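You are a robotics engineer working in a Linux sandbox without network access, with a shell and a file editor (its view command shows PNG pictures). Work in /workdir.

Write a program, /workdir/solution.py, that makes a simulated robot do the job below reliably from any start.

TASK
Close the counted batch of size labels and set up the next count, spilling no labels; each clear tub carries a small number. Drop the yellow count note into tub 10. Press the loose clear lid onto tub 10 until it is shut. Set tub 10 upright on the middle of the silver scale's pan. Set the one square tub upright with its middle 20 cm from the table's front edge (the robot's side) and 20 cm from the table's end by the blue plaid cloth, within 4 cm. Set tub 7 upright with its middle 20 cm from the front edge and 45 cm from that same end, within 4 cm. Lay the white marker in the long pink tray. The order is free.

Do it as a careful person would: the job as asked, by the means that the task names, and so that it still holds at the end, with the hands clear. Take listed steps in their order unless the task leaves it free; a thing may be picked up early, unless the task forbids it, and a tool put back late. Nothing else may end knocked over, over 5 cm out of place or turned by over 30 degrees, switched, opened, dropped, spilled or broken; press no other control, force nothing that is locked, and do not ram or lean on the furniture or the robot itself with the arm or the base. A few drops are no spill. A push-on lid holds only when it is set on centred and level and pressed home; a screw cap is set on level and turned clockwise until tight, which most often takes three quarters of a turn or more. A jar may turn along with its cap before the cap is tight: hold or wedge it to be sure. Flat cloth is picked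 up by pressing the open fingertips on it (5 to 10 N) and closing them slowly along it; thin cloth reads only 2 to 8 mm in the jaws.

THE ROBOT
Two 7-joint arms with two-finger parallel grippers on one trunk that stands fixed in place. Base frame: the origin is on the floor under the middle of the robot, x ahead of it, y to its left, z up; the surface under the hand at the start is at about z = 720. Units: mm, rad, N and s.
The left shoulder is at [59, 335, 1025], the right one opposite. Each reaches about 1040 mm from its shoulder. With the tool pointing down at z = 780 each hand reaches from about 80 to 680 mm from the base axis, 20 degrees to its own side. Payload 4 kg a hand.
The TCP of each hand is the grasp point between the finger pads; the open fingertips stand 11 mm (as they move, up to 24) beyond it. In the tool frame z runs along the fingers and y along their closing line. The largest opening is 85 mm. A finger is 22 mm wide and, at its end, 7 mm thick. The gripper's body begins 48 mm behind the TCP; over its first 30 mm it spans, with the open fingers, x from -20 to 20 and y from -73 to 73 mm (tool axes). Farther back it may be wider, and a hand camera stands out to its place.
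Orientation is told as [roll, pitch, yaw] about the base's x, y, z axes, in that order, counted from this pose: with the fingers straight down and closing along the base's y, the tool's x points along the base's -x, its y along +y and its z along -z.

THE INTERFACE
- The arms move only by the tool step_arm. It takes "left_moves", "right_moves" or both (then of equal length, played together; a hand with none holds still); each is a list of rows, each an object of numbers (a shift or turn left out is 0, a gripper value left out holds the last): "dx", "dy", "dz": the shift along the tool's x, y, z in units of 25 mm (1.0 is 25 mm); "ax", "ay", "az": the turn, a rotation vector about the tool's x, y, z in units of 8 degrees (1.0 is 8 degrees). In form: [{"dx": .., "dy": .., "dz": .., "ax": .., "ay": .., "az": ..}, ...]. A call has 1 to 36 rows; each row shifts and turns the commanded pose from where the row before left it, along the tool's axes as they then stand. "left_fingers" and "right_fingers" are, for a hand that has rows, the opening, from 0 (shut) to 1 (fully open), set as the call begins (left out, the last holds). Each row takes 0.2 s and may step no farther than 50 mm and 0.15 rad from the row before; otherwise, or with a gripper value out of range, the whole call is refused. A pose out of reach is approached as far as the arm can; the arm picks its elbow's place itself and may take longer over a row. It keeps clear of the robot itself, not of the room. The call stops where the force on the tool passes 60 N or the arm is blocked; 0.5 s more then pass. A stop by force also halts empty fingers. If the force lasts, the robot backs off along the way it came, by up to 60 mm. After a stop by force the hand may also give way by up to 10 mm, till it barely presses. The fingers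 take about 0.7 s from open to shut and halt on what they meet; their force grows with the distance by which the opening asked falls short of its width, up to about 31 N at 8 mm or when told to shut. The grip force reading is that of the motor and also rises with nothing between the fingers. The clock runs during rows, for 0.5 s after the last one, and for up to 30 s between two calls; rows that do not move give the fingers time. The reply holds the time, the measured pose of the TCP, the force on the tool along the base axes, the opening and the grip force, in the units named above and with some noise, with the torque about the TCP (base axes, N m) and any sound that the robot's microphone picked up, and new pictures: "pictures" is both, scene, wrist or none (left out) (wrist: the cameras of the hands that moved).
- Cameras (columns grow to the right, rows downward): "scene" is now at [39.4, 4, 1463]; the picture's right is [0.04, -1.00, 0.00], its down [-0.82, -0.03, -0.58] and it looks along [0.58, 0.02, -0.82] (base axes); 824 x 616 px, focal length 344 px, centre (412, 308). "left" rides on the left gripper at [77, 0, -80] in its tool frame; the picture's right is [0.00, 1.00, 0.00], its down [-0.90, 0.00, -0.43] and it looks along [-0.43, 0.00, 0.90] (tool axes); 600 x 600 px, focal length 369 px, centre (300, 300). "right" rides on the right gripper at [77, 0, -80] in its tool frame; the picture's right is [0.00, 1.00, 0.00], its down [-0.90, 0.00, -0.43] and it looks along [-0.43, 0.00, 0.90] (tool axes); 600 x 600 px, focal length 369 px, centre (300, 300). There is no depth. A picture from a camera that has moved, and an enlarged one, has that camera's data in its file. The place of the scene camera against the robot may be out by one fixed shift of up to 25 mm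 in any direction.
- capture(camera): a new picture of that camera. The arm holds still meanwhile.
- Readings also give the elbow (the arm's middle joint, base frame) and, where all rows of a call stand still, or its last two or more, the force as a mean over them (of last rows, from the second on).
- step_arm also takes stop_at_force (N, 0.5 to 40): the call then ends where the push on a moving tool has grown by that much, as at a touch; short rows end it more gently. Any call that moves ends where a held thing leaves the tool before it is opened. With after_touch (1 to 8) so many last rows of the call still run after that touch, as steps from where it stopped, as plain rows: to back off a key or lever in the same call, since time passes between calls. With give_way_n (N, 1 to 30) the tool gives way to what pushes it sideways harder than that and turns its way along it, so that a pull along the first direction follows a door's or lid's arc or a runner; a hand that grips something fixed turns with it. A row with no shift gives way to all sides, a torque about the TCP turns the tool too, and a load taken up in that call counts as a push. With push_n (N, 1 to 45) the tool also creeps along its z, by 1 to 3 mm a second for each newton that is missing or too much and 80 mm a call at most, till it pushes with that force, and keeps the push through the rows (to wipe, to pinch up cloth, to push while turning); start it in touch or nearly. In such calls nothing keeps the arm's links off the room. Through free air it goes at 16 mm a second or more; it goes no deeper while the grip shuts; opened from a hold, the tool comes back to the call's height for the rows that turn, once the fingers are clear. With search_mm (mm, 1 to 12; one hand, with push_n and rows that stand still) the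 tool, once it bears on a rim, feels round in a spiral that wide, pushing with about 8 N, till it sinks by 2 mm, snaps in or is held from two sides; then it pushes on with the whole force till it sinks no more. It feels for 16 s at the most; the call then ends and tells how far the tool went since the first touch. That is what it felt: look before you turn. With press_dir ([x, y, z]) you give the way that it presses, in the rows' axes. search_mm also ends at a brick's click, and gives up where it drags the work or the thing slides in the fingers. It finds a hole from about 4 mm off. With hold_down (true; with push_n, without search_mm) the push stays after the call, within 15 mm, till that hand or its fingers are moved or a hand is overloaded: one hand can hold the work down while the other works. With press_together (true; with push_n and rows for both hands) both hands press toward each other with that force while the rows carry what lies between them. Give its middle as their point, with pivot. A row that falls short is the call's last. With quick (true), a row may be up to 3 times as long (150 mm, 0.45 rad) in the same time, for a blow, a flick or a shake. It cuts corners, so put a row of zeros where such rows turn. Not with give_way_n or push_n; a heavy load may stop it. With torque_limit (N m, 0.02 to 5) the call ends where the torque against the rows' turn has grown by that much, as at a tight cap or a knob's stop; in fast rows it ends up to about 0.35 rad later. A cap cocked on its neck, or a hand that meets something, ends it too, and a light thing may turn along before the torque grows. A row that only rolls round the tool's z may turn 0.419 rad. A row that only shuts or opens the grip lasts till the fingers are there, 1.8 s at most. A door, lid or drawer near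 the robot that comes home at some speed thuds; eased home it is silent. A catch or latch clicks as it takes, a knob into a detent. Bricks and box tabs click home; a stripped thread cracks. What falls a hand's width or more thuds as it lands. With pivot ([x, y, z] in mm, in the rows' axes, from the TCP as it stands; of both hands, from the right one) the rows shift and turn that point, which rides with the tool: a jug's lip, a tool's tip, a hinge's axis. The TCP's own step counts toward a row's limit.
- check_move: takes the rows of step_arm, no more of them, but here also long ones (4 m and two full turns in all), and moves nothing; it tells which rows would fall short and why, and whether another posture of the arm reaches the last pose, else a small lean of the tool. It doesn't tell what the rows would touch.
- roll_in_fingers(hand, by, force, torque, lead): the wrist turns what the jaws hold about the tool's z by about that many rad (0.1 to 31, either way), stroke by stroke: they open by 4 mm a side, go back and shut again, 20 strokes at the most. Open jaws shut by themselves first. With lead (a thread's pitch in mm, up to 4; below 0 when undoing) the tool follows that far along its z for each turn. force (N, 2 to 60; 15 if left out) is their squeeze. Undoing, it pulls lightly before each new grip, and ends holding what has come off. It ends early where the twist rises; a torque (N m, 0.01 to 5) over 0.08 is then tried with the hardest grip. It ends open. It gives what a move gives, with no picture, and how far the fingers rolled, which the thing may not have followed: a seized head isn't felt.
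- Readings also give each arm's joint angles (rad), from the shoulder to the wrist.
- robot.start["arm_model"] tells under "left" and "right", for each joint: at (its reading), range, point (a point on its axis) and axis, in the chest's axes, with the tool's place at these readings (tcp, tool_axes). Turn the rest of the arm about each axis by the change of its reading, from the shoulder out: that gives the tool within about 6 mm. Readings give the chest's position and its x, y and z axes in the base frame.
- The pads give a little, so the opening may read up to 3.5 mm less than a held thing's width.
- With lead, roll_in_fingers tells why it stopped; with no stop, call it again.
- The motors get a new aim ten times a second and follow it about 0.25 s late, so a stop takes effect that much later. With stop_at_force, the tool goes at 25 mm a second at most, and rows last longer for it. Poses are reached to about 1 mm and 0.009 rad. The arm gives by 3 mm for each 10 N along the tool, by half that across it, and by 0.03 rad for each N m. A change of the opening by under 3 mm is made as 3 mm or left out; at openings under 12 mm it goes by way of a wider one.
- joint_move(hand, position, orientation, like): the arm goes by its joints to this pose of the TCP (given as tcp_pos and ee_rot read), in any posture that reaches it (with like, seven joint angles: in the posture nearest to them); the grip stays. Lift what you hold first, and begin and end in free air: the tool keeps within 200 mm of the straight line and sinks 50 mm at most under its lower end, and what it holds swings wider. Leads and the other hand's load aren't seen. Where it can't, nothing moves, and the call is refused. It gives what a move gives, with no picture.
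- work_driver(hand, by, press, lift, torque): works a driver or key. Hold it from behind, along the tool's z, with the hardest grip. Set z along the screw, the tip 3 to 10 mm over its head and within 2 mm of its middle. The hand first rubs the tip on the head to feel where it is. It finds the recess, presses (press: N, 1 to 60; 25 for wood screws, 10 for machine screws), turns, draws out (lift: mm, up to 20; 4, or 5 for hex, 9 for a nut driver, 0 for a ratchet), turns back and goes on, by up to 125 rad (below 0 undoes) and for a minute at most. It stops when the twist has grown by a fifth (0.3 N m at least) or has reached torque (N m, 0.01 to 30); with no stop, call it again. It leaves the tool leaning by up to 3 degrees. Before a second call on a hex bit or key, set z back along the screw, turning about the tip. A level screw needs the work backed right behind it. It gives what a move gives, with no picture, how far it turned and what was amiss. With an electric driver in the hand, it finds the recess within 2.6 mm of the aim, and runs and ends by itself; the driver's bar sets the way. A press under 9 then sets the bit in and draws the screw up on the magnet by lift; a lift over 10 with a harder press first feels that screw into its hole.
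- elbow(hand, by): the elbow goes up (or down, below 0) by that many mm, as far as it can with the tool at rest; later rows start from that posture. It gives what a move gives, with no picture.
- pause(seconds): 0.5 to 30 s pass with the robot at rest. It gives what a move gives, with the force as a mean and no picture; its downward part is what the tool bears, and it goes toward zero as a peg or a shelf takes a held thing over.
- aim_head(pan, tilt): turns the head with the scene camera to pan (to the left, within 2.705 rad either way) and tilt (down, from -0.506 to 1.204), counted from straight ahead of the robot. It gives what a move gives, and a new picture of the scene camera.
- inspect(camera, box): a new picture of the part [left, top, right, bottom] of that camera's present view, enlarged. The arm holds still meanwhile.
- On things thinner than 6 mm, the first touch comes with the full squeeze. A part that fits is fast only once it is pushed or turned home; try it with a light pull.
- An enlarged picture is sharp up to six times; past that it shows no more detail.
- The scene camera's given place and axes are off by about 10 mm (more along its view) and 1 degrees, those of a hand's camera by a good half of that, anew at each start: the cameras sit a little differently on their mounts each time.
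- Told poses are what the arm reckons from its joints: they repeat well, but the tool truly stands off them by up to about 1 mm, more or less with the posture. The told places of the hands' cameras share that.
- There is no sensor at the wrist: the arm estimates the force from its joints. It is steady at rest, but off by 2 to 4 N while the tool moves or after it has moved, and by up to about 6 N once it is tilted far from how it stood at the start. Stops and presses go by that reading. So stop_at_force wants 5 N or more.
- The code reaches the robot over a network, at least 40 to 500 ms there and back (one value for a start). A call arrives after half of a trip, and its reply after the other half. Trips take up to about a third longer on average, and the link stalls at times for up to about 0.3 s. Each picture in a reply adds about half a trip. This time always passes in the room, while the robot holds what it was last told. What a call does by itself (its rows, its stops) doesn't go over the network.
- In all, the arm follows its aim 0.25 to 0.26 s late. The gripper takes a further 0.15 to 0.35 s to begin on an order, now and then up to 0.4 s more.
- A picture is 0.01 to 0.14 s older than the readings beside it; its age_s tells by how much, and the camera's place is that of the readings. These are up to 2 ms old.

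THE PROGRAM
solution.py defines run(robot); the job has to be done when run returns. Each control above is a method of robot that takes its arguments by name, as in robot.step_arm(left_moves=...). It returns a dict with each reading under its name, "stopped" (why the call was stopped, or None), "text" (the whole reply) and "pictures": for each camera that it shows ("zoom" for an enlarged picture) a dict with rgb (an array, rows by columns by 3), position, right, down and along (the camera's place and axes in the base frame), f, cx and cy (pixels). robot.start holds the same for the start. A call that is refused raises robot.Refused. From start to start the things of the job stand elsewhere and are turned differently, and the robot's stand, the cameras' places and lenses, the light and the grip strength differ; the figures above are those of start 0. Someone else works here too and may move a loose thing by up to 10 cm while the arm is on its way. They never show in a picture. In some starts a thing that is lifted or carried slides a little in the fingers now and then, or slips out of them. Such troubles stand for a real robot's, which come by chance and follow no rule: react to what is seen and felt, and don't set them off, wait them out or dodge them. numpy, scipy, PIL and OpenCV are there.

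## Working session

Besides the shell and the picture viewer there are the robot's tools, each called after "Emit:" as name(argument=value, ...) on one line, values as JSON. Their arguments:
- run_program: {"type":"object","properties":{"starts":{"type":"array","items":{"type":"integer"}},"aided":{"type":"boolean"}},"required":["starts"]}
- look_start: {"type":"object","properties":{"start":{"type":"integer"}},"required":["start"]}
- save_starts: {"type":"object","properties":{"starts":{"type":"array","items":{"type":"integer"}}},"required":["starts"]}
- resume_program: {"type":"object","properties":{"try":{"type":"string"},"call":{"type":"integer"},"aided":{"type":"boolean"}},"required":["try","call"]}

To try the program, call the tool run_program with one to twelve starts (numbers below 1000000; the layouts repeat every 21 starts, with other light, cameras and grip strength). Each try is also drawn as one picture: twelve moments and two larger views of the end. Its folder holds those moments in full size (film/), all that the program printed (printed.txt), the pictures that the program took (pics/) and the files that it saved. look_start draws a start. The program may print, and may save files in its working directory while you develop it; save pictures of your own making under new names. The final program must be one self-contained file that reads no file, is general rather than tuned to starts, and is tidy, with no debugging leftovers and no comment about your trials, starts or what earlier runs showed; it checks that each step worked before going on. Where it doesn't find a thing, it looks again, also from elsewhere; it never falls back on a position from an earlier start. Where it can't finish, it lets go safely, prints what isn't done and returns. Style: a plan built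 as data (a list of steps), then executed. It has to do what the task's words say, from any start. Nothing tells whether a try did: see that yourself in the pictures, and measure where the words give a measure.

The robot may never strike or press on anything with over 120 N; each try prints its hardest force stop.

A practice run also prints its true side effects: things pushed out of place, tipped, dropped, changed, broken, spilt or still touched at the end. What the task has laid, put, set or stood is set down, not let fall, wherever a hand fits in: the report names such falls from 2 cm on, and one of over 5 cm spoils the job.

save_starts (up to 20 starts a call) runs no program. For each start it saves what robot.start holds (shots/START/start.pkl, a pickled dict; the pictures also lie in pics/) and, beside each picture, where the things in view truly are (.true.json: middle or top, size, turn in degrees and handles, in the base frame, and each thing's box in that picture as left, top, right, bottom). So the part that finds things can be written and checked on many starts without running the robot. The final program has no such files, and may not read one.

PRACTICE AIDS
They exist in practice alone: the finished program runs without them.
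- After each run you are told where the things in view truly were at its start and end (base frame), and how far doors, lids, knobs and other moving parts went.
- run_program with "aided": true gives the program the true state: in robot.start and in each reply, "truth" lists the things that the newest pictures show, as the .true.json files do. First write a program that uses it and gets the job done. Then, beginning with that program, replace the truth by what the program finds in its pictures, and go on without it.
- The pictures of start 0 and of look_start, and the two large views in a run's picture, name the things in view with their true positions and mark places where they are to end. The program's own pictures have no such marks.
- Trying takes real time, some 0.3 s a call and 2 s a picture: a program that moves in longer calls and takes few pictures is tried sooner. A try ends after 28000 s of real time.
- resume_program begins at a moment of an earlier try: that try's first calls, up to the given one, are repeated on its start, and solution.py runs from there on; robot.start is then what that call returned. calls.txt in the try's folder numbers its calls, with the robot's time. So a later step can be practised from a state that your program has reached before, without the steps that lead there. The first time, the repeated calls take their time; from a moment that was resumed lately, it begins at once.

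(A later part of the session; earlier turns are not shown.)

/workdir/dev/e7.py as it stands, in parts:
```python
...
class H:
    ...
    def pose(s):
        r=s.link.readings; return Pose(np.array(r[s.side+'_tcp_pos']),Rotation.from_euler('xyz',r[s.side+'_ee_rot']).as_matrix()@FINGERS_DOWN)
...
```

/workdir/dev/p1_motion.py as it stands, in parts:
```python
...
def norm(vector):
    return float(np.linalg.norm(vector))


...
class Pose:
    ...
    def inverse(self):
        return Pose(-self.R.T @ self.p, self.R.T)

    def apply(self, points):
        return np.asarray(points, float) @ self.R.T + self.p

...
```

```bash
cd /workdir; ls; ls dev runs; ls runs/012_start8 | head -30; cat dev/p1_motion.py
```

```text
dev
my
pics
runs
shots
solution.py
start0
summ.py
dev:
base.py
e1.py
e2.py
e3.py
e4.py
e5.py
e6.py
e7.py
k1.py
kin.py
mk.sh
mont.py
p1_motion.py

runs:
003_start1
004_start10
005_start10
006_start10
007_start10
008_start10
009_start10
010_start10
011_start8
012_start0
012_start11
012_start17
012_start3
012_start4
012_start8
calls.txt
film
film.png
log.pkl
pics
printed.txt
solution.py
import math
from dataclasses import dataclass, replace

import cv2
import numpy as np
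from scipy.optimize import least_squares
from scipy.spatial.transform import Rotation

X, Y, Z = np.eye(3)
TABLE_Z = 720.0
TRAVEL_Z = 900.0            # the TCP crosses the table at this height or above
TIP = 24.3                  # nearly shut fingertips stand this far beyond the TCP
OPEN = 85.0
FINGERS_DOWN = np.diag([-1.0, 1.0, -1.0])


class Trouble(Exception):
    """A step did not go as meant; the text says what was seen or felt."""


# ---------------------------------------------------------------- geometry

def turn(axis, degrees):
    return cv2.Rodrigues(np.asarray(axis, float) * math.radians(degrees))[0]


def rotvec(matrix):
    return Rotation.from_matrix(matrix).as_rotvec()


def heading(degrees):
    return turn(Z, degrees) @ X


def bearing(vector):
    return math.degrees(math.atan2(vector[1], vector[0]))


def wrap(degrees, period=360.0):
    return (degrees + period / 2) % period - period / 2


def norm(vector):
    return float(np.linalg.norm(vector))


def at_height(point, z):
    return np.array([point[0], point[1], z], float)


def down(yaw):
    """Tool axes with the fingers straight down and the camera looking along yaw."""
    return turn(Z, yaw) @ FINGERS_DOWN


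@dataclass
class Pose:
    p: np.ndarray
    R: np.ndarray

    def __matmul__(self, other):
        return Pose(self.p + self.R @ other.p, self.R @ other.R)

    def inverse(self):
        return Pose(-self.R.T @ self.p, self.R.T)

    def apply(self, points):
        return np.asarray(points, float) @ self.R.T + self.p

    def shifted(self, by):
        return Pose(self.p + by, self.R)

    def backed(self, mm):
        return self.shifted(-mm * self.R[:, 2])

    def toward(self, other, part):
        swing = Rotation.from_rotvec(part * rotvec(self.R.T @ other.R)).as_matrix()
        return Pose(self.p + part * (other.p - self.p), self.R @ swing)

    def gap(self, other):
        """Distance in mm and angle in degrees to another pose."""
        return norm(other.p - self.p), math.degrees(norm(rotvec(self.R.T @ other.R)))

    @property
    def yaw(self):
        return bearing(self.R[:, 0])

    @property
    def tilt(self):
        return math.degrees(math.acos(min(1.0, abs(self.R[2, 2]))))


def level(point, yaw):
    return Pose(np.asarray(point, float), turn(Z, yaw))


def tips_at(point, axes):
    """The tool pose that has its fingertips at this point."""
    return Pose(np.asarray(point, float) - TIP * axes[:, 2], axes)


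# ---------------------------------------------------------------- the arms

class Kinematics:
    """The arm as robot.start describes it, to choose postures and grips within reach."""

    EASY = np.array([0.0, 0.8, -0.7, 1.6, 0.6, 1.0, 0.0])

    def __init__(self, start, side):
        model = start["arm_model"][side]
        chest = Pose(np.array(start["chest position"]), np.array(start["chest axes"]).T)
        self.zero = np.array(model["at"])
        self.low, self.high = np.array(model["range"]).T
        self.points = chest.apply(model["point"])
        self.axes = np.array(model["axis"]) @ chest.R.T
        self.axes /= np.linalg.norm(self.axes, axis=1, keepdims=True)
        self.tool = chest @ Pose(np.array(model["tcp"]), np.array(model["tool_axes"]).T)

    def forward(self, joints):
        frame, points, axes = Pose(np.zeros(3), np.eye(3)), [], []
        for point, axis, angle in zip(self.points, self.axes, joints - self.zero):
            points.append(frame.apply(point))
            axes.append(frame.R @ axis)
            spin = cv2.Rodrigues(axis * angle)[0]
            frame = frame @ Pose(point - spin @ point, spin)
        return frame @ self.tool, np.array(points), np.array(axes)

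    def solve(self, goal, joints, rounds, ease=0.0):
        """Joint angles for the pose, or None; ease draws the elbow toward an easy posture."""
        joints = np.array(joints, float)
        for k in range(rounds):
            tool, points, axes = self.forward(joints)
            error = np.r_[(goal.p - tool.p) / 300, rotvec(goal.R @ tool.R.T)]
            easing = ease if k < rounds - 5 else 0.0
            if norm(error) < 3e-3 and not easing:
                return joints
            jacobian = np.vstack([np.cross(axes, tool.p - points).T / 300, axes.T])
            inverse = jacobian.T @ np.linalg.inv(jacobian @ jacobian.T + 3e-4 * np.eye(6))
            pull = easing * (self.EASY - joints) * [0, 0.5, 1, 0, 0.2, 0, 0]
            step = inverse @ error + (np.eye(7) - inverse @ jacobian) @ pull
            joints += step * min(1.0, 0.4 / max(abs(step).max(), 1e-9))
        return None

    def posture(self, goal):
        """The elbow-up posture for a pose, or None."""
        seed = self.EASY.copy()
        tool, _, axes = self.forward(seed)
        seed[6] = math.radians(wrap(goal.yaw - tool.yaw)) * np.sign(axes[6, 2])
        joints = self.solve(goal, seed, 24, ease=0.7)
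        if joints is not None:
            joints[6] = wrap(joints[6], 2 * math.pi)
        return joints

    def margin(self, route):
        """The least room (rad) that any joint keeps along the route; -1 if out of reach."""
        joints = self.posture(route[0])
        least = 1.0
        for a, b in zip(route, route[1:] or route):
            mm, degrees = a.gap(b)
            count = math.ceil(max(mm / 60, degrees / 20, 1))
            for k in range(count + 1):
                if joints is not None:
                    joints = self.solve(a.toward(b, k / count), joints, 10)
                if joints is None:
                    return -1.0
                room = np.minimum(joints - self.low, self.high - joints)
                least = min(least, room.min(), joints[3] - 0.35)
        return least


class Link:
    """The robot's controls, with the newest readings kept."""

    def __init__(self, robot):
        self.robot = robot
        self.readings = dict(robot.start)

    def __call__(self, control, **arguments):
        reply = getattr(self.robot, control)(**arguments)
        self.readings.update(reply)
        return reply
```

```bash
cd /workdir; cat dev/e7.py; cat dev/base.py; cat dev/mont.py
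```

```text
import pickle
np.set_printoptions(precision=2,suppress=True,linewidth=200)
class H:
    def __init__(s,link,side): s.link=link; s.side=side; s.kin=Kinematics(link.robot.start,side)
    @property
    def pose(s):
        r=s.link.readings; return Pose(np.array(r[s.side+'_tcp_pos']),Rotation.from_euler('xyz',r[s.side+'_ee_rot']).as_matrix()@FINGERS_DOWN)
    def jm(s,g):
        q=s.kin.posture(g)
        t0=s.link.readings['time_s']
        try:
            o=s.link('joint_move',hand=s.side,position=[float(v) for v in g.p],orientation=[float(v) for v in Rotation.from_matrix(g.R@FINGERS_DOWN).as_euler('xyz')],like=[float(v) for v in q])
            print(s.side,g.p,'gap',np.array(s.pose.gap(g)),'dq',np.array(o[s.side+'_joint angles'])-q,'t',round(o['time_s']-t0,1),o['stopped'] or '')
        except s.link.robot.Refused as e: print('REFUSED',s.side,g.p,q,e)
    def cap(s,tag,log):
        o=s.link('capture',camera=s.side); log.append((tag,s.side,o['pictures'][s.side],s.pose.p,s.pose.R,o.get('truth')))
        return o['pictures'][s.side]
def aim(c,R,dist):
    cam=np.array([77,0,-80.]); along=np.array([-0.4315,0,0.9021])
    ray=turn(Y,8)@along
    return Pose(np.array(c,float)-R@(cam+dist*ray),R)
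def run(robot):
    link=Link(robot); L=H(link,'left'); Rr=H(link,'right'); log=[]
    Rr.jm(Pose(np.array([420,-330,1040.]),down(0)))
    L.jm(Pose(np.array([420,330,1040.]),down(0)))
    L.cap('survey',log)
    for yaw,lean in ((0,0),(60,-15),(120,0),(180,20),(180,0)):
        L.jm(aim([540,220,720],turn(Z,yaw)@turn(Y,lean)@FINGERS_DOWN,310)); L.cap('cal',log)
    L.jm(Pose(np.array([600,200,950.]),turn(Y,-10)@down(0))); L.cap('back',log)
    L.jm(Pose(np.array([420,420,1040.]),down(0)))
    Rr.jm(Pose(np.array([420,-150,1040.]),down(0))); Rr.cap('survey',log)
    for yaw,lean in ((0,0),(-60,-15),(-120,0),(-180,20),(-180,0)):
        Rr.jm(aim([540,-100,720],turn(Z,yaw)@turn(Y,lean)@FINGERS_DOWN,310)); Rr.cap('cal',log)
    Rr.jm(Pose(np.array([480,50,910.]),down(-20))); Rr.cap('t10',log)
    Rr.jm(Pose(np.array([640,-60,950.]),turn(Y,-10)@down(0))); Rr.cap('back',log)
    pickle.dump(log,open('log.pkl','wb'))
import numpy as np, cv2, pickle
from scipy.spatial.transform import Rotation as Rot
np.set_printoptions(precision=2, suppress=True)
R0 = np.diag([-1.0, 1.0, -1.0])
def rpy_to_R(rpy): return Rot.from_euler('xyz', rpy).as_matrix() @ R0
def R_to_rpy(R): return Rot.from_matrix(R @ R0).as_euler('xyz')
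def rot(axis, deg): return Rot.from_rotvec(np.radians(deg)*np.array(axis,float)/np.linalg.norm(axis)).as_matrix()
X,Y,Z=np.eye(3)
def ori(yaw=0, pitch=0, roll=0):
    # pitch>0: fingers lean forward (away along the yawed +x)
    return rot(Z,yaw)@rot(Y,-pitch)@rot(X,roll)@R0
class Rob:
    def __init__(s, robot):
        s.r=robot; s.last=robot.start
    def pose(s,h): return np.array(s.last[h+'_tcp_pos'],float), rpy_to_R(s.last[h+'_ee_rot'])
    def rows(s,p0,Ra,p1,Rb,step=40,astep=0.13,n=None):
        rv=Rot.from_matrix(Ra.T@Rb).as_rotvec()
        n=n or max(1,int(np.ceil(max(np.linalg.norm(p1-p0)/step,np.linalg.norm(rv)/astep))))
        out=[];Rc=Ra
        for i in range(n):
            d=Rc.T@(p1-p0)/n/25; a=np.degrees(rv/n)/8
            out.append(dict(dx=d[0],dy=d[1],dz=d[2],ax=a[0],ay=a[1],az=a[2]))
            Rc=Rc@Rot.from_rotvec(rv/n).as_matrix()
        return [{k:float(v) for k,v in r.items()} for r in out]
    def step(s,h,rows,fingers=None,**kw):
        a={h+'_moves':rows}
        if fingers is not None: a[h+'_fingers']=float(fingers)
        s.last=s.r.step_arm(**a,**kw)
        return s.last
    def go(s,h,p,R=None,fingers=None,step=40,astep=0.13,**kw):
        p0,Ra=s.pose(h); p=np.array(p,float); R=Ra if R is None else R
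        rows=s.rows(p0,Ra,p,R,step,astep)
        while rows:
            o=s.step(h,rows[:36],fingers,**kw); rows=rows[36:]
            if o['stopped']: break
        q,Rq=s.pose(h)
        if getattr(s,'verbose',1) or o['stopped'] or extra(o): print(h,'go',p,'err',q-p,'rot',np.degrees(Rot.from_matrix(Rq@R.T).as_rotvec()),'F',o[h+'_force'],'w',o[h+'_grip_width'],o[h+'_gripper_force'],'q',np.array(o[h+'_joint angles']),(o['stopped'] or '')[:70],extra(o))
        return o
    def grip(s,h,w,n=1,**kw):
        o=s.step(h,[{}]*n,w/85.,**kw)
        print(h,'grip',w,'->',o[h+'_grip_width'],o[h+'_gripper_force'],'F',o[h+'_force'],o[h+'_tcp_pos'],(o['stopped'] or '')[:70],extra(o))
        return o
    def cap(s,c):
        o=s.r.capture(camera=c); return o['pictures'][c]
    def zoom(s,c,box):
        o=s.r.inspect(camera=c,box=[int(min(max(b,0),600 if c!='scene' else 824)) for b in box]); return o['pictures']['zoom']
def project(pic,P):
    d=np.asarray(P,float)-pic['position']
    z=d@pic['along']
    return np.stack([pic['cx']+pic['f']*(d@pic['right'])/z, pic['cy']+pic['f']*(d@pic['down'])/z],-1)

def tip(w): return 11+np.sqrt(57.5**2-(37-(85-w)/2)**2)-44
def extra(o):
    return [l[:200] for l in o['text'].split('\n') if not l.startswith(('left_','right_','chest','head','time_s','pictures','left joints','right joints','stopped in'))] or ''
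def truth(o,name):
    t=o.get('truth') or []
    if isinstance(t,dict): t=t.get('things',t)
    return [x for x in t if x['name']==name]
def show(r,h,*names):
    o=r.r.capture(camera=h)
    for n in names:
        for t in truth(o,n)[:1]: print('   TRUTH',{k:v for k,v in t.items() if k in('name','centre','yaw','tilt','own_corners','lies_open','foot_top_z')})
    return o['pictures'][h]
import sys
from PIL import Image
def mont(files,out='/workdir/my/a.png',cols=3,size=None):
    ims=[Image.open(f).convert('RGB') for f in files]
    if size: ims=[m.resize((size,int(size*m.height/m.width))) for m in ims]
    w=max(m.width for m in ims);h=max(m.height for m in ims)
    cols=min(cols,len(ims))
    W=Image.new('RGB',(w*cols,h*((len(ims)+cols-1)//cols)))
    for i,m in enumerate(ims): W.paste(m,((i%cols)*w,(i//cols)*h))
    W.save(out)
if __name__=='__main__':
    a=sys.argv[1:]; cols=3; size=None; out='/workdir/my/a.png'
    while a[0].startswith('-'):
        if a[0]=='-c': cols=int(a[1])
        if a[0]=='-s': size=int(a[1])
        if a[0]=='-o': out=a[1]
        a=a[2:]
    mont(a,out,cols,size)
```

View /workdir/start0/pics/000_scene.png

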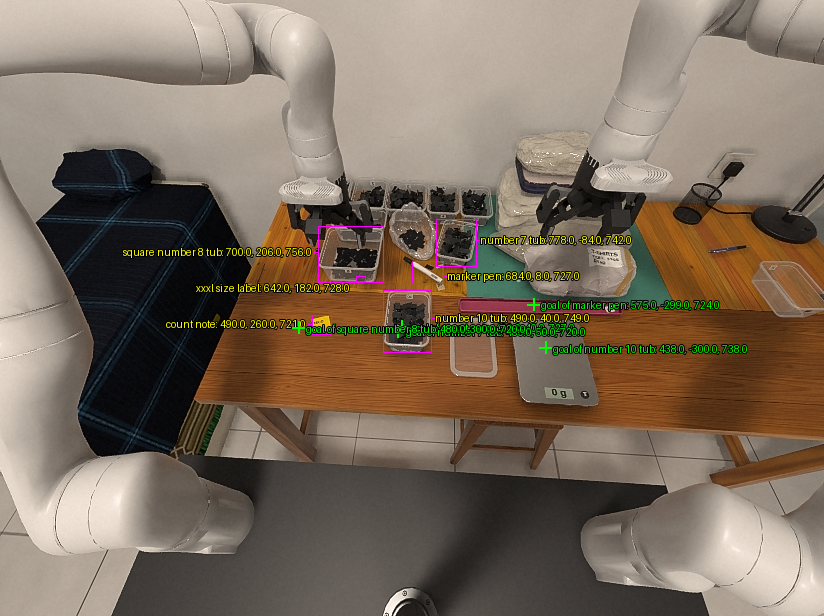

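```bash
cd /workdir; python3 -c "
import pickle, numpy as np
from PIL import Image
log=pickle.load(open('runs/012_start8/log.pkl','rb'))
for i,(tag,side,pic,p,R,tr) in enumerate(log):
    print(i,tag,side,np.round(p),pic.keys() if i==0 else '')
    Image.fromarray(pic['rgb']).save(f'my/d{i:02d}.png')
print(log[0][5][:3] if isinstance(log[0][5],list) else log[0][5])
"; python3 dev/mont.py -c 4 -s 400 my/d0[0-9].png my/d1[0-4].png; cat runs/012_start8/printed.txt | head -30
```

```text
0 survey left [ 420.  330. 1040.] dict_keys(['position', 'right', 'down', 'along', 'f', 'cx', 'cy', 'age_s', 'rgb'])
1 cal left [523. 220. 936.] 
2 cal left [504. 158. 924.] 
3 cal left [548. 206. 936.] 
4 cal left [482. 220. 928.] 
5 cal left [557. 220. 936.] 
6 back left [600. 200. 950.] 
7 survey right [ 420. -150. 1040.] 
8 cal right [ 524. -100.  935.] 
9 cal right [504. -38. 924.] 
10 cal right [548. -86. 936.] 
11 cal right [ 482. -100.  928.] 
12 cal right [ 556. -100.  935.] 
13 t10 right [480.  50. 910.] 
14 back right [640. -61. 949.] 
[{'name': 'count note', 'centre': [590.0, 310.0, 721.0], 'corners': [[619.0, 297.0, 720.0], [604.0, 338.0, 720.0], [561.0, 323.0, 722.0], [576.0, 281.0, 722.0]], 'top_z': 722.0, 'own_corners': [[561.0, 323.0, 722.0], [576.0, 281.0, 722.0], [619.0, 297.0, 720.0], [604.0, 338.0, 720.0]], 'lies_open': 1.0}, {'name': 'number 10 tub', 'centre': [487.0, 70.0, 749.0], 'size': [107.0, 159.0, 58.0], 'yaw': 99.0, 'tilt': 0, 'foot_top_z': [720.0, 778.0]}, {'name': 'kitchen scale pan', 'top': [538.0, -250.0, 738.0], 'size': [146.0, 140.0], 'yaw': -90.0}]
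right [ 420. -330. 1040.] gap [0.49 0.45] dq [ 0.   -0.01  0.01  0.   -0.01 -0.01  0.01] t 2.9 
left [ 420.  330. 1040.] gap [0.   0.28] dq [ 0.03 -0.01  0.03  0.   -0.01 -0.    0.01] t 8.3 
left [523.46 220.   935.55] gap [0.41 0.33] dq [ 0.01  0.   -0.   -0.    0.01  0.01 -0.  ] t 2.2 
left [504.12 157.85 923.92] gap [0.29 0.35] dq [ 0.01 -0.01  0.02 -0.   -0.02 -0.01  0.02] t 5.1 
left [548.27 205.67 935.55] gap [0.16 0.34] dq [ 0.   -0.    0.01  0.   -0.01 -0.    0.  ] t 2.8 
left [481.82 220.   928.21] gap [0.5  0.25] dq [ 0.04 -0.02  0.06  0.   -0.04 -0.02  0.03] t 4.8 
left [556.54 220.   935.55] gap [0.67 0.15] dq [-0.    0.   -0.   -0.01 -0.    0.   -0.  ] t 2.6 
left [600. 200. 950.] gap [0.54 0.17] dq [-0.01  0.   -0.01  0.    0.01 -0.   -0.  ] t 9.7 
left [ 420.  420. 1040.] gap [0.68 0.16] dq [ 0.1  -0.02  0.14  0.   -0.04 -0.    0.04] t 16.7 
right [ 420. -150. 1040.] gap [0.41 0.16] dq [-0.    0.   -0.01 -0.    0.   -0.   -0.  ] t 2.3 
right [ 523.46 -100.    935.55] gap [0.55 0.11] dq [ 0.01 -0.    0.02  0.   -0.01 -0.01  0.01] t 1.9 
right [504.12 -37.85 923.92] gap [0.37 0.2 ] dq [ 0.01 -0.    0.02 -0.   -0.02 -0.01  0.01] t 4.8 
right [548.27 -85.67 935.55] gap [1.   0.19] dq [ 0.02 -0.01  0.04  0.   -0.03 -0.01  0.02] t 2.9 
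right [ 481.82 -100.    928.21] gap [0.56 0.3 ] dq [ 0.02 -0.01  0.02  0.   -0.01 -0.01  0.01] t 5.4 
right [ 556.54 -100.    935.55] gap [0.4  0.06] dq [ 0.01 -0.01  0.02  0.   -0.01 -0.01  0.01] t 2.4 
right [480.  50. 910.] gap [0.57 0.16] dq [ 0. -0.  0. -0. -0. -0.  0.] t 8.0 
right [640. -60. 950.] gap [1.   0.17] dq [ 0. -0.  0. -0.  0. -0.  0.] t 2.7 
```

View /workdir/my/a.png

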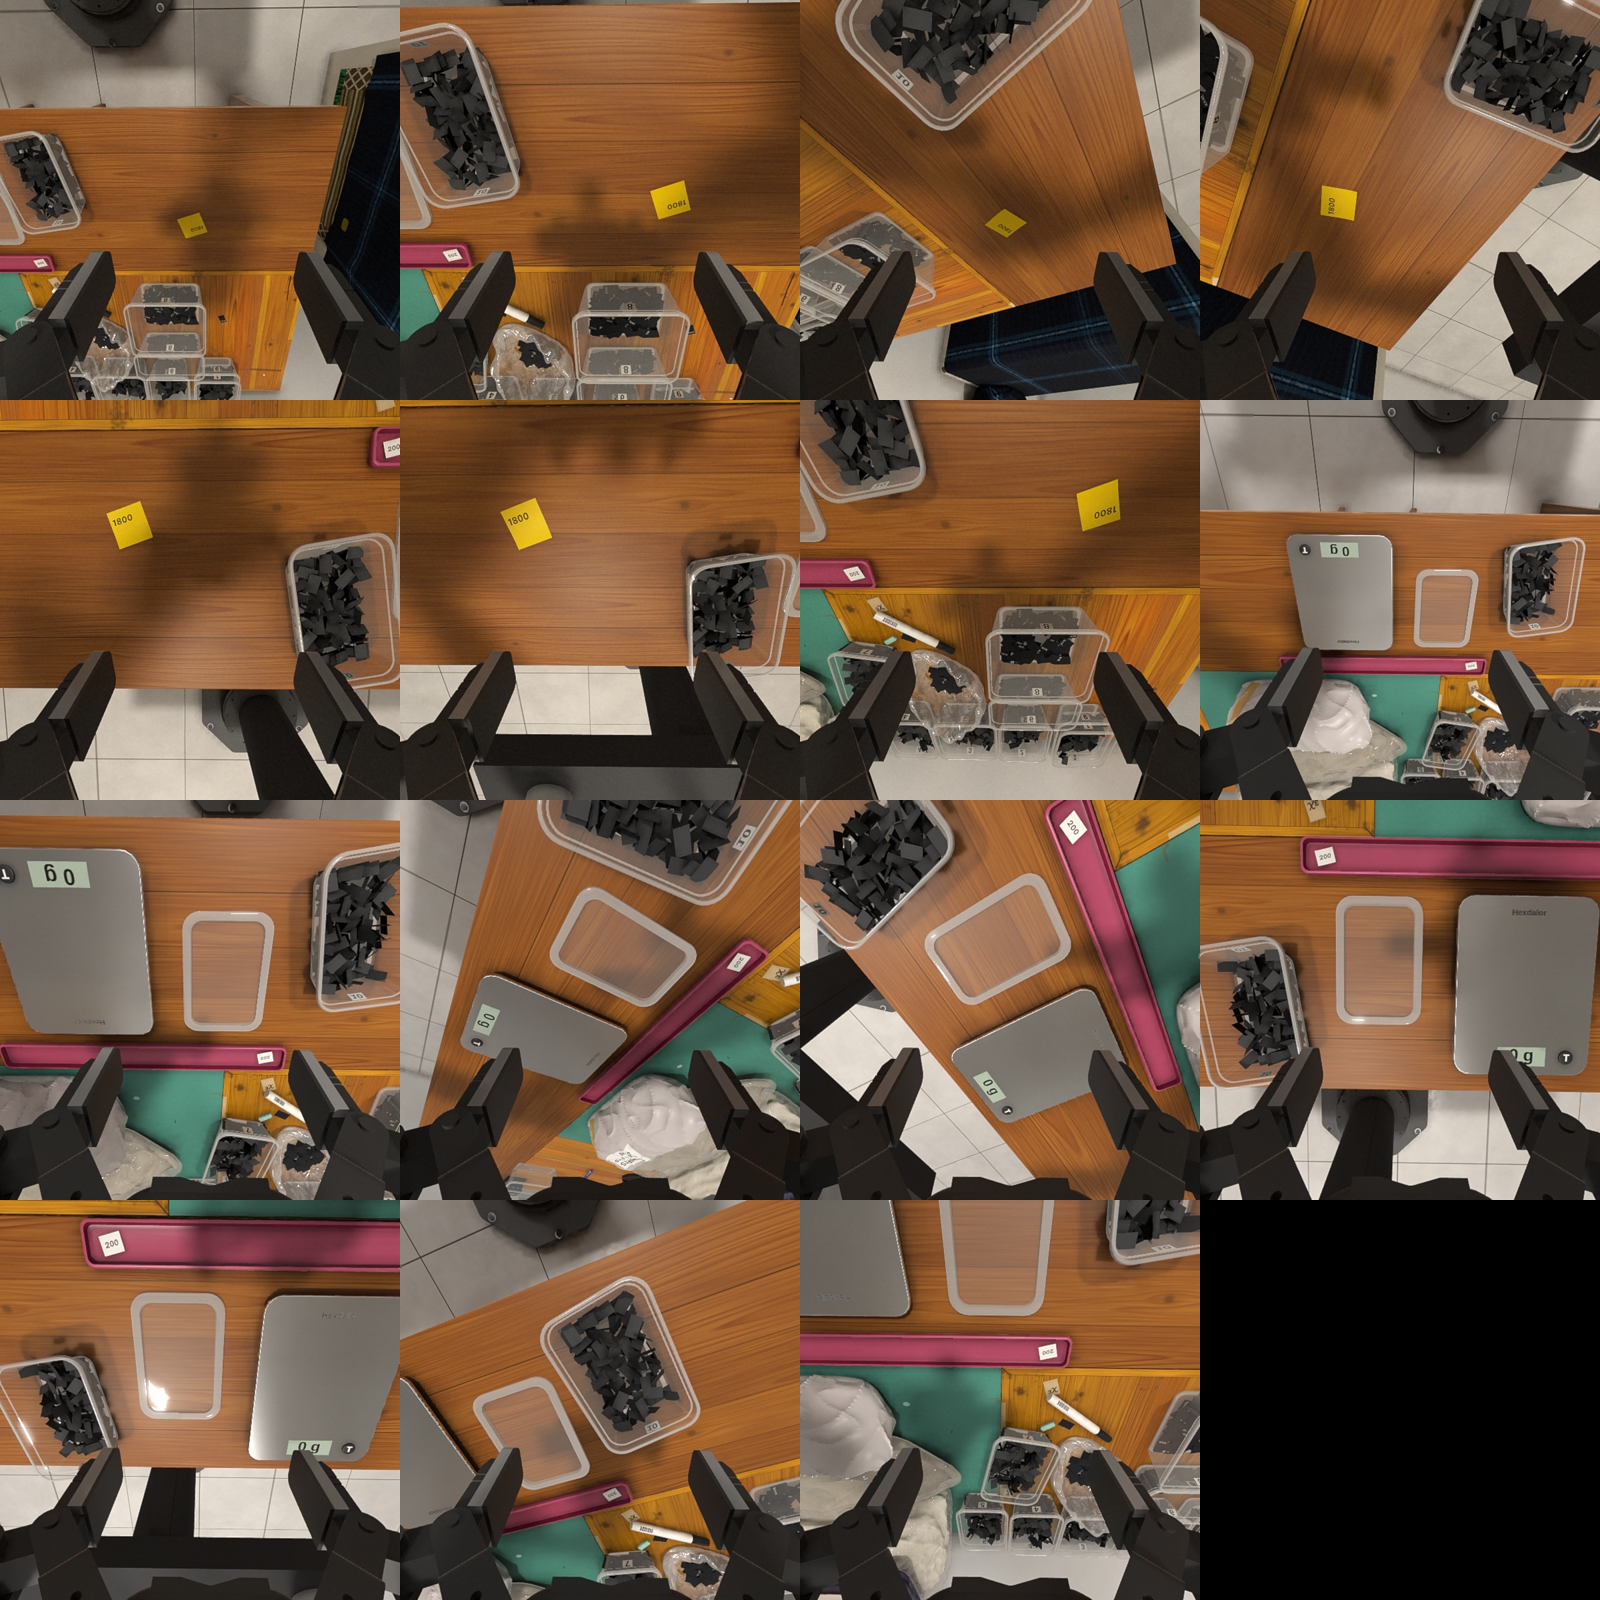

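```bash
cd /workdir; cat > dev/c1.py <<'EOF'
import sys,pickle,time,itertools
exec(open('dev/p1_motion.py').read())
np.set_printoptions(precision=2,suppress=True,linewidth=200)
class View:
    def __init__(s,pic,mount=None):
        s.rgb=pic['rgb']; s.f=pic['f']; s.c=np.array([pic['cx'],pic['cy']])-0.5
        s.told=Pose(np.array(pic['position'],float),np.array([pic['right'],pic['down'],pic['along']],float).T)
        s.pose=s.told if mount is None else s.told@mount
    def project(s,P):
        q=s.pose.inverse().apply(P); return s.c+s.f*q[...,:2]/np.maximum(q[...,2:],1)
    def local(s,px):
        q=(np.asarray(px,float)-s.c)/s.f; q=np.concatenate([q,np.ones(q.shape[:-1]+(1,))],-1); return q/np.linalg.norm(q,axis=-1,keepdims=True)
    def on(s,px,z):
        d=s.local(px)@s.pose.R.T; return s.pose.p+d*((z-s.pose.p[2])/d[...,2:])
    def ortho(s,c,half,z,k=1.0):
        u=np.arange(-half,half,1/k); gx,gy=np.meshgrid(c[0]+u,c[1]+u,indexing='ij')
        P=np.dstack([gx,gy,np.full_like(gx,z)]); px=s.project(P).astype('f4')
        return cv2.remap(s.rgb,px[...,0],px[...,1],cv2.INTER_CUBIC),px
def mount(x): return Pose(np.array(x[:3]),cv2.Rodrigues(np.radians(x[3:6]))[0])
def feats(v,c):
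    im,px=v.ortho(c,260,720,1.3)
    g=cv2.cvtColor(im,cv2.COLOR_RGB2GRAY).astype('f4'); g=np.log(g+8); g=g-cv2.GaussianBlur(g,(0,0),10)
    g=np.clip(128+300*g,0,255).astype('u1')
    ok=((px>6)&(px<594)).all(-1)
    kp,de=cv2.SIFT_create(2500,contrastThreshold=0.01,edgeThreshold=12,enable_precise_upscale=True).detectAndCompute(g,ok.astype('u1'))
    pts=np.array([k.pt for k in kp],'f4')
    p=cv2.remap(px,pts[None,:,0],pts[None,:,1],cv2.INTER_LINEAR)[0]
    return v.local(p),de,g
def meet(pa,da,pb,db):
    n=np.cross(da,db); nn=np.linalg.norm(n,axis=1); w=pb-pa
    gap=(n@w)/nn; t=(np.cross(w,db)*n).sum(1)/nn**2
    return gap,pa+da*t[:,None],nn
def calibrate(views,c,plane=True,verbose=False):
    F=[feats(v,c) for v in views]; M=[]
    for i,j in itertools.combinations(range(len(views)),2):
        m=cv2.BFMatcher().knnMatch(F[i][1],F[j][1],k=2)
        ij=np.array([(a.queryIdx,a.trainIdx) for a,b in m if a.distance<0.8*b.distance]).reshape(-1,2)
        a,b=F[i][0][ij[:,0]],F[j][0][ij[:,1]]
        A,B=views[i].told,views[j].told
        gap,P,nn=meet(A.p,a@A.R.T,B.p,b@B.R.T)
        ok=(abs(gap)<30)&(abs(P[:,2]-740)*nn<45)&(nn>0.08)
        if verbose: print(i,j,len(ij),ok.sum(),end=' | ')
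        if ok.sum(): M.append((A,a[ok],B,b[ok]))
    def res(x,parts=False):
        m=mount(x); G=[];H=[]
        for A,a,B,b in M:
            A=A@m;B=B@m
            gap,P,nn=meet(A.p,a@A.R.T,B.p,b@B.R.T); G.append(gap); H.append((P[:,2]-720)*nn)
        G=np.concatenate(G);H=np.concatenate(H)
        if parts: return G,H
        return np.r_[G,H*plane]
    x=np.zeros(6)
    for sc in (6,2,0.7):
        x=least_squares(res,x,loss='cauchy',f_scale=sc).x
    G,H=res(x,True)
    if verbose: print()
    return x,(len(G),(abs(G)<1).sum(),((abs(G)<1)&(abs(H)<1)).sum(),np.median(abs(G)))
if __name__=='__main__':
  for st in (8,3,17,4,11,0):
    log=pickle.load(open(f'runs/012_start{st}/log.pkl','rb'))
    for side,c in (('left',(540,220)),('right',(540,-100))):
        L=[l for l in log if l[1]==side and l[0]=='cal']
        for name,sel,pl in (('all',range(5),1),('noplane',range(5),0),('0,2,3',(0,2,3),1),('0,1,2',(0,1,2),1),('0,4',(0,4),1)):
            t=time.time()
            x,q=calibrate([View(L[i][2]) for i in sel],c,pl)
            print(st,side,name,x,np.round(q,2),round(time.time()-t,1))
EOF
python3 dev/c1.py
```

```text
8 left all [ -0.23 -42.52 307.28 -16.84 -78.31  26.17] [693.   690.   690.     0.25] 1.7
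8 left noplane [  0.07 -42.9  307.01 -12.68 -32.22 117.35] [693.   692.   469.     0.36] 1.4
8 left 0,2,3 [ -0.57 -42.76 307.13  -7.84 -33.29 -28.37] [226.   226.   226.     0.06] 0.6
8 left 0,1,2 [ -0.66 -42.41 307.44 -65.63  27.56 -17.62] [251.   251.   251.     0.14] 0.6
8 left 0,4 [  -0.53  -43.11  307.37   24.87   48.66 -175.83] [53.   53.   53.    0.04] 0.4
8 right all [ -0.11 -42.77 307.33 -41.59 -65.2   -9.69] [1271.   1246.   1246.      0.29] 1.5
8 right noplane [ -0.64 -41.06 301.74   8.26   1.56  26.68] [1271.   1196.    802.      0.24] 1.4
8 right 0,2,3 [ -0.44 -42.83 307.39 -80.58 -51.12  10.4 ] [398.  398.  398.    0.1] 0.7
8 right 0,1,2 [ -0.21 -43.08 307.16 -45.39 -91.92  52.44] [392.   392.   392.     0.13] 0.7
8 right 0,4 [ -0.03 -41.84 306.26  10.52 -71.18 112.84] [101.  101.  101.    0.1] 0.5
3 left all [  0.14 -42.63 306.82 -58.24 109.06 -79.66] [1111.   1111.   1111.      0.19] 1.5
3 left noplane [  0.17 -43.81 309.55  -6.49  48.26  40.39] [1111.   1111.    182.      0.13] 2.2
3 left 0,2,3 [  0.1  -42.86 306.77  -3.39 -96.94  99.05] [356.   356.   356.     0.07] 0.9
3 left 0,1,2 [ -0.09 -42.44 307.04 -40.86  45.88 100.04] [281.   281.   281.     0.12] 0.7
3 left 0,4 [ -0.2  -42.5  306.51  17.3   15.41 -44.48] [80.   80.   80.    0.01] 0.4
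3 right all [ -0.11 -43.45 307.37  42.45 -23.39  37.68] [1547.   1547.   1547.      0.13] 2.4
3 right noplane [  0.08 -43.31 308.03  13.48   8.09  41.13] [1547.   1547.   1547.      0.08] 1.6
3 right 0,2,3 [ -0.08 -43.09 307.27  19.9  -10.72  98.56] [464.   464.   464.     0.07] 0.7
3 right 0,1,2 [ -0.23 -42.93 307.   -38.33 -68.85  50.21] [389.   389.   389.     0.03] 0.7
3 right 0,4 [ -0.04 -42.87 307.01   3.48 -18.53  -8.64] [137. 137. 137.   0.] 0.4
17 left all [  0.13 -42.92 306.67 -54.1  -26.98  13.04] [895.   895.   895.     0.23] 1.5
17 left noplane [ -0.11 -43.2  307.73 -12.06 -27.95  60.89] [895.   895.   881.     0.23] 1.5
17 left 0,2,3 [  0.17 -42.51 306.81   4.86 -80.26  73.11] [293.  293.  293.    0.1] 0.7
17 left 0,1,2 [ -0.06 -42.5  306.86 -21.5  -76.27 -22.92] [301.   301.   301.     0.08] 0.7
17 left 0,4 [  0.06 -42.74 305.82  12.97 -32.77  95.11] [43.   43.   43.    0.06] 0.5
17 right all [  0.22 -42.59 307.19 -31.21   2.34 -26.12] [1180.   1180.   1180.      0.21] 1.4
17 right noplane [  0.2  -42.34 307.01  -0.45   9.95  85.23] [1180.   1179.   1179.      0.17] 1.7
17 right 0,2,3 [ -0.24 -42.93 306.63 -36.39  41.25  19.23] [343.   343.   343.     0.09] 0.7
17 right 0,1,2 [  0.47 -42.81 306.92 -15.17  -7.89  -3.84] [294.   294.   294.     0.11] 0.6
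17 right 0,4 [ -0.15 -42.96 307.5   21.22 -18.93 -17.13] [92.   92.   92.    0.04] 0.4
4 left all [  -0.08  -42.84  307.02  -23.02 -123.15  106.99] [1266.   1266.   1266.      0.16] 4.7
4 left noplane [  0.48 -42.23 304.51  -0.44 -13.76  32.17] [1266.   1091.    971.      0.16] 1.6
4 left 0,2,3 [  0.53 -42.2  304.09  -0.56 -14.72  33.25] [424.   424.   332.     0.17] 0.8
4 left 0,1,2 [  0.28 -43.27 306.77 -38.09  62.01  14.18] [362.  362.  362.    0.2] 0.8
4 left 0,4 [ -0.   -42.6  307.21 -12.12 -49.05  95.41] [107.   107.   107.     0.02] 1.2
4 right all [ -0.51 -42.6  306.93 -57.35  27.46  56.63] [1334.   1334.   1334.      0.09] 1.7
4 right noplane [ -0.63 -41.76 305.55 -14.55  68.68  12.45] [1334.   1334.    410.      0.06] 1.7
4 right 0,2,3 [ -0.62 -42.38 307.02 -46.55  53.13  44.57] [472.   472.   472.     0.09] 0.8
4 right 0,1,2 [ -0.84 -42.51 306.92 -61.17  21.33  -4.22] [407.   407.   407.     0.02] 0.7
4 right 0,4 [  -0.36  -42.28  306.93   31.21   48.53 -126.89] [109.   109.   109.     0.04] 0.4
11 left all [   0.57  -42.64  307.    -19.29 -123.02  108.13] [1499.   1499.   1499.      0.12] 3.4
11 left noplane [  0.63 -42.23 305.46  11.6   -1.69 -35.57] [1499.   1499.   1499.      0.12] 1.5
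11 left 0,2,3 [  0.46 -42.78 306.96 -84.51  53.22 -20.72] [455.   455.   455.     0.05] 0.6
11 left 0,1,2 [  0.58 -42.91 306.8  -21.42 -42.05  49.7 ] [449.   449.   449.     0.04] 0.6
11 left 0,4 [  0.61 -42.36 306.03  15.35   6.53 -27.48] [84.   84.   84.    0.05] 0.5
11 right all [  -0.18  -42.74  307.26  -68.43  -39.75 -111.47] [1319.   1314.   1314.      0.19] 1.7
11 right noplane [  0.34 -42.94 307.48 -19.66  58.05 -30.84] [1319.   1302.   1302.      0.19] 1.7
11 right 0,2,3 [ -0.52 -43.16 306.85 -52.47  26.58 -57.46] [402.   402.   402.     0.13] 0.8
11 right 0,1,2 [ -0.44 -43.47 306.62 -58.43 -48.87  45.55] [389.   389.   389.     0.07] 0.7
11 right 0,4 [  -0.42  -42.48  307.02    8.44   46.87 -147.79] [101. 101. 101.   0.] 0.4
0 left all [  0.79 -42.2  306.23  16.38   6.93 -74.04] [960.   957.   957.     0.22] 2.4
0 left noplane [  0.51 -43.03 308.93   2.89 -15.9   81.92] [960.  959.  945.    0.1] 1.4
0 left 0,2,3 [  1.02 -42.1  305.46   2.35 -16.75  44.82] [335.   335.   335.     0.15] 0.8
0 left 0,1,2 [  0.35 -42.49 307.49 -29.62 -91.67  89.72] [274.   274.   274.     0.07] 0.7
0 left 0,4 [   0.44  -41.5   305.35   12.38   31.1  -105.4 ] [68.   68.   68.    0.09] 0.6
0 right all [  0.49 -42.73 307.22 -24.83  57.31  17.91] [1453.   1453.   1453.      0.24] 1.4
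0 right noplane [  0.3  -43.38 308.4   -8.96  52.39  13.76] [1453.   1453.    453.      0.19] 1.5
0 right 0,2,3 [  0.48 -43.13 307.26  -0.88  52.48 -13.17] [472.   472.   472.     0.08] 0.8
0 right 0,1,2 [  0.5  -43.04 307.17 -69.94  47.65  -4.28] [362.   362.   362.     0.08] 0.7
0 right 0,4 [  -0.27  -42.27  306.3   -97.08   97.35 -223.16] [114.   114.   114.     0.07] 0.5
```

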